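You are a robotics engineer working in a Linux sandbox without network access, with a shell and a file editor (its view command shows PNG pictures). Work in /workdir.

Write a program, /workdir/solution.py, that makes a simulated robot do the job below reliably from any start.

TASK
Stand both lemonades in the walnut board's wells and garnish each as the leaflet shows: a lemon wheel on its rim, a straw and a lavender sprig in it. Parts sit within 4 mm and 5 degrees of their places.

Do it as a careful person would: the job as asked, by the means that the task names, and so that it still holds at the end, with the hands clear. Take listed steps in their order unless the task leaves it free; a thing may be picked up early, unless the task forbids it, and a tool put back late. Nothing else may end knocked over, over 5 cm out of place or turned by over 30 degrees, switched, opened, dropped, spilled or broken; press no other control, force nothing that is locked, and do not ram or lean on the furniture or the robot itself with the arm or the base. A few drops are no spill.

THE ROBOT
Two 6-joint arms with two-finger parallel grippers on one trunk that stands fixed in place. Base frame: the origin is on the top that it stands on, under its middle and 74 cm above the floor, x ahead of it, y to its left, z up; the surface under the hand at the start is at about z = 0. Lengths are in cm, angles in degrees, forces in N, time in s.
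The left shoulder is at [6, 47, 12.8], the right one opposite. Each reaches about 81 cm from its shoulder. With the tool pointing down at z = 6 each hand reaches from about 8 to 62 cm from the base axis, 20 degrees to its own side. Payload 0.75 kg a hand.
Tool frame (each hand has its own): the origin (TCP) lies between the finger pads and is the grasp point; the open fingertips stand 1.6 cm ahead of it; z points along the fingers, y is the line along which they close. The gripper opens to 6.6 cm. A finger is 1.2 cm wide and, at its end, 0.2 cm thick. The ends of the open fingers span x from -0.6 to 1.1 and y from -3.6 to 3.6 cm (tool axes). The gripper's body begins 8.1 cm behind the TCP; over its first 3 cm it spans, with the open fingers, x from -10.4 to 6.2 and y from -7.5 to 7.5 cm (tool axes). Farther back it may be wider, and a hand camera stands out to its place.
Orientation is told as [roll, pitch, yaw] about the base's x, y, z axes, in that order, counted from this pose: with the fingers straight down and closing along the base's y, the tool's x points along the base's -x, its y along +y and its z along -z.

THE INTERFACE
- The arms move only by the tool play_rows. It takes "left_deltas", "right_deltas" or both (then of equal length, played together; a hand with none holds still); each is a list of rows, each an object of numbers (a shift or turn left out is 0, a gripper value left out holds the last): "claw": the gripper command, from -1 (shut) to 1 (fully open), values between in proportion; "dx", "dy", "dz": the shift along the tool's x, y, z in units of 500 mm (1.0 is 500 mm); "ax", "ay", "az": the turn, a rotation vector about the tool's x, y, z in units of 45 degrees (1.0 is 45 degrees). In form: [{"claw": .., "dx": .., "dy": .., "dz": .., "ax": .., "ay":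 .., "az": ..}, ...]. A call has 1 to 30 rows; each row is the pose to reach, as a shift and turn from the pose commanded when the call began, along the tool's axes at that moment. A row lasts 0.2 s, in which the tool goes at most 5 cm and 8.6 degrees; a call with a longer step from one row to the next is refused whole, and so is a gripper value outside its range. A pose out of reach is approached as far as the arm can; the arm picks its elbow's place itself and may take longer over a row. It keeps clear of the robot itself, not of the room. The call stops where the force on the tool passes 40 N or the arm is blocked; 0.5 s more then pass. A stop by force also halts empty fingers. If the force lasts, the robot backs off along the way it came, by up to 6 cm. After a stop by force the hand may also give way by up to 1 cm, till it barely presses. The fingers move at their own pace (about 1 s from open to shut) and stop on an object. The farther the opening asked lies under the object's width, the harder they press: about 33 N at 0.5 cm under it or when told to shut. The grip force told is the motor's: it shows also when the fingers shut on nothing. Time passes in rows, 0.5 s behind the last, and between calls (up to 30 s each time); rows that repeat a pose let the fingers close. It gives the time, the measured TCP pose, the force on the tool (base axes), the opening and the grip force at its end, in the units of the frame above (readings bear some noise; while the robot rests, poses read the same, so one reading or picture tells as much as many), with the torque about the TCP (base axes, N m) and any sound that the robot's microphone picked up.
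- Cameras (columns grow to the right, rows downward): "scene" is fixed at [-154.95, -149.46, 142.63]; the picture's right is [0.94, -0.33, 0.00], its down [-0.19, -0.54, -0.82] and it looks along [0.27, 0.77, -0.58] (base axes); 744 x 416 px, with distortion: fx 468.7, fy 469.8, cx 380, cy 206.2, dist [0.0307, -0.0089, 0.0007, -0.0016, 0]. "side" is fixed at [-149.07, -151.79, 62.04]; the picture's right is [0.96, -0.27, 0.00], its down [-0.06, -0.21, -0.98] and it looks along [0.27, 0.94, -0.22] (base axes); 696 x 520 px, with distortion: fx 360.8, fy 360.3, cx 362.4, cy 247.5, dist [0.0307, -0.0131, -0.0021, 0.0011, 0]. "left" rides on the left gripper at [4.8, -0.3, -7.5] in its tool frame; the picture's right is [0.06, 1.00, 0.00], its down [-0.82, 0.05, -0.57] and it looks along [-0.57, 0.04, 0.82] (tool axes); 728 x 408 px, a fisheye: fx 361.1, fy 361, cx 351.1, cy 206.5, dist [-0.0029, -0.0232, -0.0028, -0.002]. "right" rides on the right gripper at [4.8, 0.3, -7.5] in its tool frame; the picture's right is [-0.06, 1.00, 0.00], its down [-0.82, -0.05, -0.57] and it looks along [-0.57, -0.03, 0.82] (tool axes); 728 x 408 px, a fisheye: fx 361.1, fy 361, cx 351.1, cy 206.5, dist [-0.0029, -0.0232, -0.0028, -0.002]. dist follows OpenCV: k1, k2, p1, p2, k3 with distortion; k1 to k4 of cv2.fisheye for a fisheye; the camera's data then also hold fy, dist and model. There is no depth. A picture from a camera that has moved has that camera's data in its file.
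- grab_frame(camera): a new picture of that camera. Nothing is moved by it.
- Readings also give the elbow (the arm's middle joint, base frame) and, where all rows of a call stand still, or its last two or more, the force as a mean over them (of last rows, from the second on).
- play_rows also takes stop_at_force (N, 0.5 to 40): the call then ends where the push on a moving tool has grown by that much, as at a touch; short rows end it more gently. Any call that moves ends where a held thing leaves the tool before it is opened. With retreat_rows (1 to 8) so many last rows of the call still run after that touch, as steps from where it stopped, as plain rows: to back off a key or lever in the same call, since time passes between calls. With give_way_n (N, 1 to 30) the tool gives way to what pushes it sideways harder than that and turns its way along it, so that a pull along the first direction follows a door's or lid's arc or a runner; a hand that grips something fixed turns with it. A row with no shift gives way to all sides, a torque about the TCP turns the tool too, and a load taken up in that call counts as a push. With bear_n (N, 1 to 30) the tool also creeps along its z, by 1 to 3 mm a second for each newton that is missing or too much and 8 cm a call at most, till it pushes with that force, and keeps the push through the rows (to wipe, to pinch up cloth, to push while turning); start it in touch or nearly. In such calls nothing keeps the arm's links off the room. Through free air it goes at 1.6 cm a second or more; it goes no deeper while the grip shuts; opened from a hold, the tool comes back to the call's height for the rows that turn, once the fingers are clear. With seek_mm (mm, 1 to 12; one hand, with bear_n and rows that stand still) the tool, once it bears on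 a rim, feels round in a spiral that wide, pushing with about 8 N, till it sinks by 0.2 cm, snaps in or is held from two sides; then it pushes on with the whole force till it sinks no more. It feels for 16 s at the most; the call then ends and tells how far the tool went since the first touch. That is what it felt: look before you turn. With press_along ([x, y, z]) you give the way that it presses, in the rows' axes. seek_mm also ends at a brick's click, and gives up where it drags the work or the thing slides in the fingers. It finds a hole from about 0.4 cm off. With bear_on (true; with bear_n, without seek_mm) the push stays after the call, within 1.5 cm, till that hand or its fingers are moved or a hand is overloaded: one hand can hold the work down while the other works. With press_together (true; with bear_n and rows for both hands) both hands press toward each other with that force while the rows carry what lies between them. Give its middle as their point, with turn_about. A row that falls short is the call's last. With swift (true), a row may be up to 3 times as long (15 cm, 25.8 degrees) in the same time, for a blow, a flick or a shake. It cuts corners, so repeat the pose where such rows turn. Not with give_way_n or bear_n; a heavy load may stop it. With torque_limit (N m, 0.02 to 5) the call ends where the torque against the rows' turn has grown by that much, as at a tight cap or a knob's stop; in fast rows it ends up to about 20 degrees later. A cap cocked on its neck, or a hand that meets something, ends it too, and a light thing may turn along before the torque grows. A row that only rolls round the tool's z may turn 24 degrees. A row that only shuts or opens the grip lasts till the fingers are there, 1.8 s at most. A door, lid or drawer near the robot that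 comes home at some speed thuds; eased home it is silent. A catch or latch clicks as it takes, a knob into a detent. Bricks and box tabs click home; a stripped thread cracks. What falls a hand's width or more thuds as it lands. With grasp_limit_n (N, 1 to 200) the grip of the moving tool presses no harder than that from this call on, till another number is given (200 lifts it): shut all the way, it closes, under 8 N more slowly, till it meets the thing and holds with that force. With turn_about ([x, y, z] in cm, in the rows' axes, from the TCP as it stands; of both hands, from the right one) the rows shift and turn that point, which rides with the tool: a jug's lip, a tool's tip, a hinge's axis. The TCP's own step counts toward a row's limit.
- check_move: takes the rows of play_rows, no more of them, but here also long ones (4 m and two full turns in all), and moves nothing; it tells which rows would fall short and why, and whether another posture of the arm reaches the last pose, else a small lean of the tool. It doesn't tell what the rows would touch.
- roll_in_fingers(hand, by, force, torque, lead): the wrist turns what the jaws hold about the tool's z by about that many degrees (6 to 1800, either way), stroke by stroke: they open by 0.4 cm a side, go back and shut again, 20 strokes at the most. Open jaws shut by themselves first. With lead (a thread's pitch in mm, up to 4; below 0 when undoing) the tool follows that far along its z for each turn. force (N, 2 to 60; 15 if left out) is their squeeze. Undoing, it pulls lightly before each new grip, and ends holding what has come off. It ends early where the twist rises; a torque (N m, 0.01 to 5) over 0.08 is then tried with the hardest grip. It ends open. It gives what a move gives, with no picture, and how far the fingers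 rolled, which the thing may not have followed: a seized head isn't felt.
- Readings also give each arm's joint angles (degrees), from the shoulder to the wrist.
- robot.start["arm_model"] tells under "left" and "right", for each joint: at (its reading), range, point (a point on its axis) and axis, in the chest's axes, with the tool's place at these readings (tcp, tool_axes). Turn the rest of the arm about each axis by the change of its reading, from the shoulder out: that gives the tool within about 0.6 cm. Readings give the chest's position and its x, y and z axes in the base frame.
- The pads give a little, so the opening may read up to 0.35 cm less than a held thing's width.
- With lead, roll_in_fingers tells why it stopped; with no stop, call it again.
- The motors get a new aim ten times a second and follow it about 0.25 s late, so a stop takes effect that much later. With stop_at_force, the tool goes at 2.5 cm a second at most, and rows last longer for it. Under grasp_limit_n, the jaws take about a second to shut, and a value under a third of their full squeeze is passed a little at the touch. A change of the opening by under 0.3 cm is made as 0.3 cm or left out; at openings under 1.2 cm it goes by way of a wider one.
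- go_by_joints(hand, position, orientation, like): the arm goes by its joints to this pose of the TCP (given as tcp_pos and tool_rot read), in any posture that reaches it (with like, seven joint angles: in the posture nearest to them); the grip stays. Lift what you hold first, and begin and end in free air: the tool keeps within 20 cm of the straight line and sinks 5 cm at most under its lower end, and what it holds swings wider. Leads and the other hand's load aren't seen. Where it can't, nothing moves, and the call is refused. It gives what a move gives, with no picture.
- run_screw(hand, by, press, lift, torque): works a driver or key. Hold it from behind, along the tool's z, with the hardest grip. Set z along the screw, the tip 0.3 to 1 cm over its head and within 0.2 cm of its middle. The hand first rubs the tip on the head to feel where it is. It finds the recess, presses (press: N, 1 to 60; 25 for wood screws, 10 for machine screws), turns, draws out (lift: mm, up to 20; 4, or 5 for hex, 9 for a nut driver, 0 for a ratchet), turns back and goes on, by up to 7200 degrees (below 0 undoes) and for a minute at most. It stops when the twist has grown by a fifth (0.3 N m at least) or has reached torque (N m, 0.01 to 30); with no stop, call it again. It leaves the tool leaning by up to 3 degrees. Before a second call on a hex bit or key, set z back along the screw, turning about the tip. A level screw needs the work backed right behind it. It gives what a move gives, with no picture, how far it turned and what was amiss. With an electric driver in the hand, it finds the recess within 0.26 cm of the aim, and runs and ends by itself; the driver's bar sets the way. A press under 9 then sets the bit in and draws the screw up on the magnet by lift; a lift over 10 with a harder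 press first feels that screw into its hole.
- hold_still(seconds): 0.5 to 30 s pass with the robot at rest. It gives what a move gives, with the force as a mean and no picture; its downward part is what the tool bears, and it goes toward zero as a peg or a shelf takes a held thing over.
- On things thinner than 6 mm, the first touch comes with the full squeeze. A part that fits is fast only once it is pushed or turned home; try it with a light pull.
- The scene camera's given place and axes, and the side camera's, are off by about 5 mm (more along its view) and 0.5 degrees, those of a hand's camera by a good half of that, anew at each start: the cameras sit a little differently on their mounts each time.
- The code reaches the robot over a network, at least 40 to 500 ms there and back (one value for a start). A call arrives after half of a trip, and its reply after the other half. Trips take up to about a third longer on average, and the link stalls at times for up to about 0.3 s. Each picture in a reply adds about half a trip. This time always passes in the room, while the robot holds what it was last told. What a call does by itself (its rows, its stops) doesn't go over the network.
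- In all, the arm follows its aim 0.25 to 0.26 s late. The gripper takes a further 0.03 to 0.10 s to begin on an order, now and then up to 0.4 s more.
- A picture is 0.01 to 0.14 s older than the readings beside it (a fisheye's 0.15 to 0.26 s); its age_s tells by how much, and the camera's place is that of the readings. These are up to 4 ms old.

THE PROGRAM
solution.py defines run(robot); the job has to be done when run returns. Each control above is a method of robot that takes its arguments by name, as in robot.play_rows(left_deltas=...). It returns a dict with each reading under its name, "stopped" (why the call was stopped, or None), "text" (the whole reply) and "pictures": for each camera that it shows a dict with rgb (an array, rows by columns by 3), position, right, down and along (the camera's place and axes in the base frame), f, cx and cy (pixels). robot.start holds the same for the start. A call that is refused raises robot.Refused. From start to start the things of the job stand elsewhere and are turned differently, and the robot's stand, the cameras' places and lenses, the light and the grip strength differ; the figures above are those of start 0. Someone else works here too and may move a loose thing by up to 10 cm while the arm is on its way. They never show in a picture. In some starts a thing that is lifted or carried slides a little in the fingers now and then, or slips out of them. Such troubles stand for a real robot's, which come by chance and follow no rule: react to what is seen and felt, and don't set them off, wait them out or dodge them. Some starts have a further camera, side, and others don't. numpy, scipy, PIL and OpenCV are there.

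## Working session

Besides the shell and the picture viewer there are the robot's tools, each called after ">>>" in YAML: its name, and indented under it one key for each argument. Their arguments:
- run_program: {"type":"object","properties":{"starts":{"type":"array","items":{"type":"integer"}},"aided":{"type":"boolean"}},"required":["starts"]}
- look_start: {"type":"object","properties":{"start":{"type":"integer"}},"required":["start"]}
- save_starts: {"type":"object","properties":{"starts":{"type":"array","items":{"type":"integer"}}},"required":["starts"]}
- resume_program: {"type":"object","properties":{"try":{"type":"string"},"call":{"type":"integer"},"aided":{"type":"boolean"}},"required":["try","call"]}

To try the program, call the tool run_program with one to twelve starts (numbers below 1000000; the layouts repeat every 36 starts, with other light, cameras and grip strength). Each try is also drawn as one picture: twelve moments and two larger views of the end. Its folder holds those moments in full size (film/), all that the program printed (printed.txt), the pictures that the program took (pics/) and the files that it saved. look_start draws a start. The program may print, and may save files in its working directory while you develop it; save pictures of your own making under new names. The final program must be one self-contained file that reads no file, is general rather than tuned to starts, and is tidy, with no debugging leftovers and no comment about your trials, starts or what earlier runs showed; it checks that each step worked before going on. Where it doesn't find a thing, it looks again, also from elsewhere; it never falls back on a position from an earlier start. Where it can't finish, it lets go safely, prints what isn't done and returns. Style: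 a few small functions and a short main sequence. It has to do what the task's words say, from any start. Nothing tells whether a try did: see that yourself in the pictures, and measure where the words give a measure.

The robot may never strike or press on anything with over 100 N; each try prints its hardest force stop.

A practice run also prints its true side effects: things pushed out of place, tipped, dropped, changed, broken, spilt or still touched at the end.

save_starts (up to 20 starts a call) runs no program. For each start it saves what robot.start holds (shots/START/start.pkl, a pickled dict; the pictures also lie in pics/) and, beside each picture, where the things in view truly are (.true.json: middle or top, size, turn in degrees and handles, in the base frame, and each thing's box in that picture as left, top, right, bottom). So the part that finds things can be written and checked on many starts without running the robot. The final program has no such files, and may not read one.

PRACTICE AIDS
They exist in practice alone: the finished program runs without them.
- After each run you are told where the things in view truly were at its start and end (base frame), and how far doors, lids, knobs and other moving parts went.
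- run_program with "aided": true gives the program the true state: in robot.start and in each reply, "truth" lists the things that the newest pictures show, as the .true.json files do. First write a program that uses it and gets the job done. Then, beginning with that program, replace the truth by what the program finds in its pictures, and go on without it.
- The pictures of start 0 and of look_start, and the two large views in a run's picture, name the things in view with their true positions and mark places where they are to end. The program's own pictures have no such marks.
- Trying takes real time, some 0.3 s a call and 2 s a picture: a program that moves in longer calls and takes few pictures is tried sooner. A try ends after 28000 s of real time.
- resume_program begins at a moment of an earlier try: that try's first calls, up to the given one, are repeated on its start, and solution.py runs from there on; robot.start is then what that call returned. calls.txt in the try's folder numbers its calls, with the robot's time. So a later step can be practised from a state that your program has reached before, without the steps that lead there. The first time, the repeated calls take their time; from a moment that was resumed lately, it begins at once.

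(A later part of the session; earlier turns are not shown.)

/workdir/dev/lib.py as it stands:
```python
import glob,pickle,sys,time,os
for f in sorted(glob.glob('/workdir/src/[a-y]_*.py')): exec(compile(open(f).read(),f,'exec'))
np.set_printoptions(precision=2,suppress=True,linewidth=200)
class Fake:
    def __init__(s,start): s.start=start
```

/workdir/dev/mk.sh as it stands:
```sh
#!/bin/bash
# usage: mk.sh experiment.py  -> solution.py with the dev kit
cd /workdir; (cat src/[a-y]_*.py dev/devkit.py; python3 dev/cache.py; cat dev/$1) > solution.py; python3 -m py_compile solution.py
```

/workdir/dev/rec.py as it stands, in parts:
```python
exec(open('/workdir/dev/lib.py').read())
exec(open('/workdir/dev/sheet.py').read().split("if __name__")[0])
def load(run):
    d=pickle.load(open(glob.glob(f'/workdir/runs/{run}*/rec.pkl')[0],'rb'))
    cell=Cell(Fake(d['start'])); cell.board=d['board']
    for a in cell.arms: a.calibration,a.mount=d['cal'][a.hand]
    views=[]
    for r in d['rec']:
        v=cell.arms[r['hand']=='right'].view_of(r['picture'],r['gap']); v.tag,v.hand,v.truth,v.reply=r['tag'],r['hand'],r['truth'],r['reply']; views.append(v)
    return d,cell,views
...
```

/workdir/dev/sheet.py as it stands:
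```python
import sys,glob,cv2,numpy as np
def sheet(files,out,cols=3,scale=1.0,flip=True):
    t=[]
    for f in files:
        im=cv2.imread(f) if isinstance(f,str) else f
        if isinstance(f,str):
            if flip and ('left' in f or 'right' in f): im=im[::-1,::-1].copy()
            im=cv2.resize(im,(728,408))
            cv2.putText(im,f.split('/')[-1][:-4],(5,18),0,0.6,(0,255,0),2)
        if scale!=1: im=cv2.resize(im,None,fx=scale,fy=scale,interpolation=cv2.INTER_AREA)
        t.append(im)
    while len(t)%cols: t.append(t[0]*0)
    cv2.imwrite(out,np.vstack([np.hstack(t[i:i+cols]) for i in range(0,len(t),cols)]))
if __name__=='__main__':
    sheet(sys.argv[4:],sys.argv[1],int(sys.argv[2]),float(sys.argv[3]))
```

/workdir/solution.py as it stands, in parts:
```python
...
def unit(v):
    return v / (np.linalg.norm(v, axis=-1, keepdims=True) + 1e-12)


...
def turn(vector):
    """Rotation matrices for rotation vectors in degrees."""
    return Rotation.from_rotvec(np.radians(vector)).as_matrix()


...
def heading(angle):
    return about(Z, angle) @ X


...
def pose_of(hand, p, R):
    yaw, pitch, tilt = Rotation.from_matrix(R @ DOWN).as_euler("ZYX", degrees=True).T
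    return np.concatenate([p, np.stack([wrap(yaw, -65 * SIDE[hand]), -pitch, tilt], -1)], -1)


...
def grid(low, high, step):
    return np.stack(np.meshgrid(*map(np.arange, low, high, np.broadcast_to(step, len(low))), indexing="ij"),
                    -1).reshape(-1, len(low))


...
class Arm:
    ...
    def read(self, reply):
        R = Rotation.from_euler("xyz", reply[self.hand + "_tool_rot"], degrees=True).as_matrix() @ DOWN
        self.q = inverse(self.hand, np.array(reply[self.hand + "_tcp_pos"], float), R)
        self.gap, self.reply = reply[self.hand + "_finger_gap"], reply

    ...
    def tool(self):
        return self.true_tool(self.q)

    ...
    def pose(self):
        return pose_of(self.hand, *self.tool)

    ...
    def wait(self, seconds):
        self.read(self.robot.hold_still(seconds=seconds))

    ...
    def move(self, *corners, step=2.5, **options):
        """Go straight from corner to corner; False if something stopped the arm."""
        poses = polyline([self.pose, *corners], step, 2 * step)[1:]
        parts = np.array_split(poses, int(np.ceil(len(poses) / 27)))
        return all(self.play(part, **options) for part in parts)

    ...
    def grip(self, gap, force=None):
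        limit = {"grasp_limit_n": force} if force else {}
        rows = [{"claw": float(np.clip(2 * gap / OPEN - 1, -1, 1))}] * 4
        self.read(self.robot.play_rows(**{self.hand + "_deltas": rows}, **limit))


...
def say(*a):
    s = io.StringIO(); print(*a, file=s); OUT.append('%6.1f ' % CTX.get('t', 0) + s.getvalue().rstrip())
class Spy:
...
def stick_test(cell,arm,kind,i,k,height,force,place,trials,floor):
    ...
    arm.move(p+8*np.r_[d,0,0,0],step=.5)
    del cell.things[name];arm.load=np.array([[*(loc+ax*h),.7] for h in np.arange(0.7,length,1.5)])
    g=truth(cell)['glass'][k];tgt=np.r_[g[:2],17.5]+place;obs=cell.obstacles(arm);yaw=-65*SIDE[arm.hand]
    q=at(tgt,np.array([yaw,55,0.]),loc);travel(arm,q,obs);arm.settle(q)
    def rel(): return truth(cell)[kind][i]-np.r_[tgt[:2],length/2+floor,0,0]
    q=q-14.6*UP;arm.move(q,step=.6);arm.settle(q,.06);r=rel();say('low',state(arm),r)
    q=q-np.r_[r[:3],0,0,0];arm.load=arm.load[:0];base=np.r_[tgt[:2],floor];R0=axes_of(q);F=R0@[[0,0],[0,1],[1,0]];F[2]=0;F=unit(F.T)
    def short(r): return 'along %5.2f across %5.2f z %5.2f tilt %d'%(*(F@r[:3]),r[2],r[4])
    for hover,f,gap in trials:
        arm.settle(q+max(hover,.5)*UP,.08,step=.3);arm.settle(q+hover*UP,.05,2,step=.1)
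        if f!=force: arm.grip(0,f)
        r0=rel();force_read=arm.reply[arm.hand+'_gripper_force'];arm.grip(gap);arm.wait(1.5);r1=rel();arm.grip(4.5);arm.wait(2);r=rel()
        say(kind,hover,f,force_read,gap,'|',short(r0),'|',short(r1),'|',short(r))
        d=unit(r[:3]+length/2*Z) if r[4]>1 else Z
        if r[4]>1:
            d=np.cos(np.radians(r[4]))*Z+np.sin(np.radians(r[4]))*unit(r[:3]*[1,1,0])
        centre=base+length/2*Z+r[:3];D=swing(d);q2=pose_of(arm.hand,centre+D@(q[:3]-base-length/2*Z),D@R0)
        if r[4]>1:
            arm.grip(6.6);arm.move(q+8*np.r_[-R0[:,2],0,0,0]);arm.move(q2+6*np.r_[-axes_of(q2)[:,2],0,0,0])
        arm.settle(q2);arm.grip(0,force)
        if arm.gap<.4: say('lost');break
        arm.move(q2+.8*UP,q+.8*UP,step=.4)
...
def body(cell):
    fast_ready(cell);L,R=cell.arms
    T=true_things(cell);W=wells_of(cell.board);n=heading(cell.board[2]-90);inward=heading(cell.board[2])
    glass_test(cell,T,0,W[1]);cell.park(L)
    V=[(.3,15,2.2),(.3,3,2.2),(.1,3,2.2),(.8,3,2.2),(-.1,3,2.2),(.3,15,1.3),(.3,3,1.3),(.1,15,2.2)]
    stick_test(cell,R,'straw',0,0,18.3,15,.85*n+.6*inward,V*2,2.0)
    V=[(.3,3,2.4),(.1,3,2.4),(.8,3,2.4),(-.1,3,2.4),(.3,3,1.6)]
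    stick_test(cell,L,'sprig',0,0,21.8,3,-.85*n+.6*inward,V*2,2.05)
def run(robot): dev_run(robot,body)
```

```bash
cd /workdir; python3 - <<'E'
s=open('runs/013_start3/solution.py').read()
a=s.index("    for hover,f,gap in trials:");b=s.index("        d=unit(r[:3]+length/2*Z) if")
s=s[:a]+'''    def leaning(v,lift):
        D=turn(np.cross(Z,F.T@v));return pose_of(arm.hand,base+lift*Z+D@(q[:3]-base),D@R0)
    def vec(d): return np.degrees(F@d)
    for want,hover,gap in trials:
        S=[]
        for n in range(9):
            arm.move(leaning((1.7+.37*(n%3))*heading(n*40)[:2],1.0),step=.5);arm.wait(.5);S.append((arm.tool[1],rel()[4]))
        u0=R0.T@Z
        def dirn(x): return R0.T@unit(Z+np.radians(F.T@x))
        G=grid((-4,-4),(4,4),.05).reshape(-1,2);U=unit(Z+np.radians(G@F))@R0
        cost=sum(np.maximum(np.abs(np.degrees(np.arccos(np.clip(U@Rk[2],-1,1)))-t)-.45,0)**2 for Rk,t in S)
        w=np.exp(-(cost-cost.min())/.005);x=w@G/w.sum();sd=np.sqrt(w@(G-x)**2/w.sum());u=dirn(x)
        goal=leaning(np.array(want)-x,hover);arm.move(goal+.3*UP,step=.4)
        for n in range(14):
            arm.move(goal,step=.2)
            if np.linalg.norm(vec(arm.tool[1]@u)-want)<.12 and abs(arm.pose[2]-goal[2])<.1: break
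        arm.wait(.5);r0=rel();now=vec(arm.tool[1]@u);arm.grip(gap);then=vec(arm.tool[1]@u);arm.wait(1.5);r1=rel();arm.grip(4.5);arm.wait(2);r=rel()
        say('inhand',x,sd,'tries',n,'tilt',now,then,hover,gap,'|',short(r0),'|',short(r1),'|',short(r))
'''+s[b:]
a=s.index("    V=[(.3,15,2.2)");b=s.index("def run(robot)")
s=s[:a]+'''    V=[((0,0),.2,2.4),((0,0),.05,2.4),((0,0),.5,2.4),((0,0),.2,1.6),((.4,0),.2,2.4),((-.4,0),.2,2.4),((0,.4),.2,2.4),((0,-.4),.2,2.4),
       ((.7,0),.2,2.4),((-.7,0),.2,2.4),((0,.7),.2,2.4),((0,-.7),.2,2.4),((0,0),.2,2.4),((0,0),-.1,2.4)]
    stick_test(cell,L,'sprig',0,0,21.3,3,0*n,V,2.05)
'''+s[b:]
open('solution.py','w').write(s)
E
python3 -m py_compile solution.py; sed -n '/def stick_test/,$p' solution.py | tail -45
```

```text
    arm.move(p+8*np.r_[d,0,0,0],step=.5)
    del cell.things[name];arm.load=np.array([[*(loc+ax*h),.7] for h in np.arange(0.7,length,1.5)])
    g=truth(cell)['glass'][k];tgt=np.r_[g[:2],17.5]+place;obs=cell.obstacles(arm);yaw=-65*SIDE[arm.hand]
    q=at(tgt,np.array([yaw,55,0.]),loc);travel(arm,q,obs);arm.settle(q)
    def rel(): return truth(cell)[kind][i]-np.r_[tgt[:2],length/2+floor,0,0]
    q=q-14.6*UP;arm.move(q,step=.6);arm.settle(q,.06);r=rel();say('low',state(arm),r)
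    q=q-np.r_[r[:3],0,0,0];arm.load=arm.load[:0];base=np.r_[tgt[:2],floor];R0=axes_of(q);F=R0@[[0,0],[0,1],[1,0]];F[2]=0;F=unit(F.T)
    def short(r): return 'along %5.2f across %5.2f z %5.2f tilt %d'%(*(F@r[:3]),r[2],r[4])
    def leaning(v,lift):
        D=turn(np.cross(Z,F.T@v));return pose_of(arm.hand,base+lift*Z+D@(q[:3]-base),D@R0)
    def vec(d): return np.degrees(F@d)
    for want,hover,gap in trials:
        S=[]
        for n in range(9):
            arm.move(leaning((1.7+.37*(n%3))*heading(n*40)[:2],1.0),step=.5);arm.wait(.5);S.append((arm.tool[1],rel()[4]))
        u0=R0.T@Z
        def dirn(x): return R0.T@unit(Z+np.radians(F.T@x))
        G=grid((-4,-4),(4,4),.05).reshape(-1,2);U=unit(Z+np.radians(G@F))@R0
        cost=sum(np.maximum(np.abs(np.degrees(np.arccos(np.clip(U@Rk[2],-1,1)))-t)-.45,0)**2 for Rk,t in S)
        w=np.exp(-(cost-cost.min())/.005);x=w@G/w.sum();sd=np.sqrt(w@(G-x)**2/w.sum());u=dirn(x)
        goal=leaning(np.array(want)-x,hover);arm.move(goal+.3*UP,step=.4)
        for n in range(14):
            arm.move(goal,step=.2)
            if np.linalg.norm(vec(arm.tool[1]@u)-want)<.12 and abs(arm.pose[2]-goal[2])<.1: break
        arm.wait(.5);r0=rel();now=vec(arm.tool[1]@u);arm.grip(gap);then=vec(arm.tool[1]@u);arm.wait(1.5);r1=rel();arm.grip(4.5);arm.wait(2);r=rel()
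        say('inhand',x,sd,'tries',n,'tilt',now,then,hover,gap,'|',short(r0),'|',short(r1),'|',short(r))
        d=unit(r[:3]+length/2*Z) if r[4]>1 else Z
        if r[4]>1:
            d=np.cos(np.radians(r[4]))*Z+np.sin(np.radians(r[4]))*unit(r[:3]*[1,1,0])
        centre=base+length/2*Z+r[:3];D=swing(d);q2=pose_of(arm.hand,centre+D@(q[:3]-base-length/2*Z),D@R0)
        if r[4]>1:
            arm.grip(6.6);arm.move(q+8*np.r_[-R0[:,2],0,0,0]);arm.move(q2+6*np.r_[-axes_of(q2)[:,2],0,0,0])
        arm.settle(q2);arm.grip(0,force)
        if arm.gap<.4: say('lost');break
        arm.move(q2+.8*UP,q+.8*UP,step=.4)
    arm.settle(q+.3*UP,.05);arm.grip(3);arm.move(arm.pose+5*np.r_[-axes_of(q)[:,2],0,0,0],step=.7);arm.wait(2);say('left',rel())
    cell.things[name]=np.array([[*g[:2],3,15,length+2]]);cell.park(arm)
def body(cell):
    fast_ready(cell);L,R=cell.arms
    T=true_things(cell);W=wells_of(cell.board);n=heading(cell.board[2]-90);inward=heading(cell.board[2])
    glass_test(cell,T,0,W[1]);cell.park(L)
    V=[((0,0),.2,2.4),((0,0),.05,2.4),((0,0),.5,2.4),((0,0),.2,1.6),((.4,0),.2,2.4),((-.4,0),.2,2.4),((0,.4),.2,2.4),((0,-.4),.2,2.4),
       ((.7,0),.2,2.4),((-.7,0),.2,2.4),((0,.7),.2,2.4),((0,-.7),.2,2.4),((0,0),.2,2.4),((0,0),-.1,2.4)]
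    stick_test(cell,L,'sprig',0,0,21.3,3,0*n,V,2.05)
def run(robot): dev_run(robot,body)
```

>>> run_program:
  starts: [3]
  aided: true

```text
start 3: the program ran to its end; ended at 369 s after 245 calls; force stops 0; side effects: none; picture: runs/014_start3/film.png
truly, at the start (base frame, cm): walnut serving board middle [18.0, 4.5, 0.9], turned -93.0 degrees; slim lemonade glass middle [5.2, 10.1, 7.5], turned -68.0 degrees; slit lemon wheel middle [20.1, -21.1, 3.2], turned 9.0 degrees; copper straw middle [33.7, -22.4, 10.6], turned -70.0 degrees; cut lavender sprig middle [29.3, 18.6, 11.2], turned -89.0 degrees; slim lemonade glass middle [7.5, 26.5, 7.5], turned -72.0 degrees; slit lemon wheel middle [21.0, -26.6, 3.2], turned 9.0 degrees; copper straw middle [35.6, -27.7, 10.6], turned -70.0 degrees; cut lavender sprig middle [15.7, 32.7, 11.2], turned -91.0 degrees; leaflet middle [48.0, 12.8, 13.3], turned -103.0 degrees; white bud vase middle [28.6, 21.1, 3.5], turned -88.0 degrees; steel garnish dish middle [23.8, -23.3, 1.8], turned -81.0 degrees; bamboo straw holder middle [34.6, -25.0, 2.5], turned -70.0 degrees; white bud vase middle [14.6, 35.0, 3.5], turned -89.0 degrees
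truly, at the end (base frame, cm): walnut serving board middle [18.0, 4.5, 0.9], turned -93.0 degrees; slim lemonade glass middle [17.7, -1.3, 8.3], turned -64.0 degrees; slit lemon wheel middle [20.1, -21.1, 3.2], turned 9.0 degrees; copper straw middle [33.7, -22.4, 10.6], turned -70.0 degrees; cut lavender sprig middle [16.4, 0.2, 13.3], turned -87.0 degrees; slim lemonade glass middle [7.5, 26.5, 7.5], turned -72.0 degrees; slit lemon wheel middle [21.0, -26.6, 3.2], turned 9.0 degrees; copper straw middle [35.6, -27.7, 10.6], turned -70.0 degrees; cut lavender sprig middle [15.9, 32.7, 11.2], turned -92.0 degrees; white bud vase middle [14.6, 35.0, 3.5], turned -89.0 degrees; steel garnish dish middle [23.8, -23.3, 1.8], turned -81.0 degrees; bamboo straw holder middle [34.6, -25.0, 2.5], turned -70.0 degrees; white bud vase middle [28.6, 21.1, 3.5], turned -88.0 degrees
```

```bash
cd /workdir; cut -c1-220 runs/014_start3/out.txt
```

```text
   9.8 choose [  5.02  10.45  12.71 -80.    30.     0.  ] clear 4.022835445404053
  48.6 pose [ 17.46  -1.25  14.96 -76.7   29.64   0.12] F [0.6, -1.3, -2.9] gap 5.52 grip 21.5 true-well [  0.11  -0.01   2.1  -65.3    0.  ]
  52.0 pose [ 17.46  -1.36  13.61 -76.5   30.36   0.02] F [0.0, -0.5, 3.6] gap 5.52 grip 22.2 true-well [  0.01  -0.01   0.9  -64.3    1.  ]
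  56.9 true-well [  0.02   0.19   0.8  -64.3    0.  ]
  63.7 choose [ 30.01  15.13  21.42 -68.13  32.21   4.44] clear 9.343520545959473
  84.3 sprig held pose [ 30.08  15.09  21.49 -67.93  32.34   4.36] F [-0.8, 1.5, 0.3] gap 0.93 grip 4.4 [0. 0. 0. 0. 0.]
 117.2 low pose [ 17.26  -0.72  25.15 -64.59  54.87  -0.18] F [0.1, -2.5, 0.1] gap 0.93 grip 4.6 [  0.1   -0.2    0.65 -88.3    1.  ]
 173.3 inhand [0.42 0.56] [0.17 0.2 ] tries 7 tilt [-0.17 -0.01] [-0.18  0.05] 0.2 2.4 | along  0.00 across -0.22 z  0.35 tilt 0 | along  0.00 across -0.22 z  0.05 tilt 0 | along  0.00 across -0.22 z  0.05 tilt 0
 252.9 inhand [-0.14  0.84] [0.19 0.15] tries 13 tilt [0.1  0.02] [ 0.12 -0.1 ] 0.05 2.4 | along  0.00 across -0.22 z  0.15 tilt 0 | along  0.00 across -0.22 z  0.05 tilt 0 | along  0.00 across -0.22 z  0.05 tilt 0
 329.2 inhand [-0.63  0.62] [0.15 0.08] tries 10 tilt [-0.01 -0.05] [-0.1  -0.01] 0.5 2.4 | along  0.14 across -0.18 z  0.65 tilt 0 | along  0.19 across -0.53 z -0.05 tilt 2 | along  0.16 across -1.07 z -0.05 tilt 4
 347.9 lost
 364.3 left [ -1.29   1.51  -0.25 -87.3   11.  ]
 368.4 real 360 s
```

```bash
cd /workdir; cat > /tmp/v.py <<'E'
exec(open('dev/lib.py').read())
exec(open('dev/sheet.py').read().split('if __name__')[0])
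d=pickle.load(open('runs/012_start3/rec.pkl','rb'))
for i,r in enumerate(d['rec']): print(i,r['tag'],r['hand'],r['n'],end=' | ')
ims=[]
for i in [int(a) for a in sys.argv[1:]]:
    im=d['rec'][i]['picture']['rgb'][::-1,::-1,::-1].copy();cv2.putText(im,str(i),(5,18),0,.6,(0,255,0),2);ims.append(im)
if ims: sheet(ims,'/tmp/s.png',2)
E
python3 /tmp/v.py
```

```text
0 leaflet right 8 | 1 leaflet right 11 | 2 leaflet left 15 | 3 leaflet left 18 | 4 glass above left 26 | 5 glass above left 48 | 6 watch straw left 89 | 7 watch straw left 92 | 8 watch straw left 95 | 9 watch straw left 98 | 10 straw down right 132 | 11 watch straw left 134 | 12 watch straw left 140 | 13 watch straw left 172 | 14 straw left right 177 | 15 watch straw left 206 | 16 watch straw left 209 | 17 watch straw left 213 | 18 watch straw left 216 | 19 straw down right 230 | 20 watch straw left 232 | 21 watch straw left 238 | 22 straw left right 243 | 23 watch sprig right 276 | 24 watch sprig right 279 | 25 watch sprig right 282 | 26 watch sprig right 285 | 27 sprig down left 302 | 28 watch sprig right 304 | 29 watch sprig right 310 | 30 watch sprig right 324 | 31 sprig left left 329 | 32 watch sprig right 353 | 33 watch sprig right 356 | 34 watch sprig right 360 | 35 watch sprig right 363 | 36 sprig down left 380 | 37 watch sprig right 382 | 38 watch sprig right 388 | 39 sprig left left 393 | 
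```

```bash
cd /workdir; python3 /tmp/v.py 15 20 23 28 27 19 >/dev/null && echo ok
```

```text
ok
```

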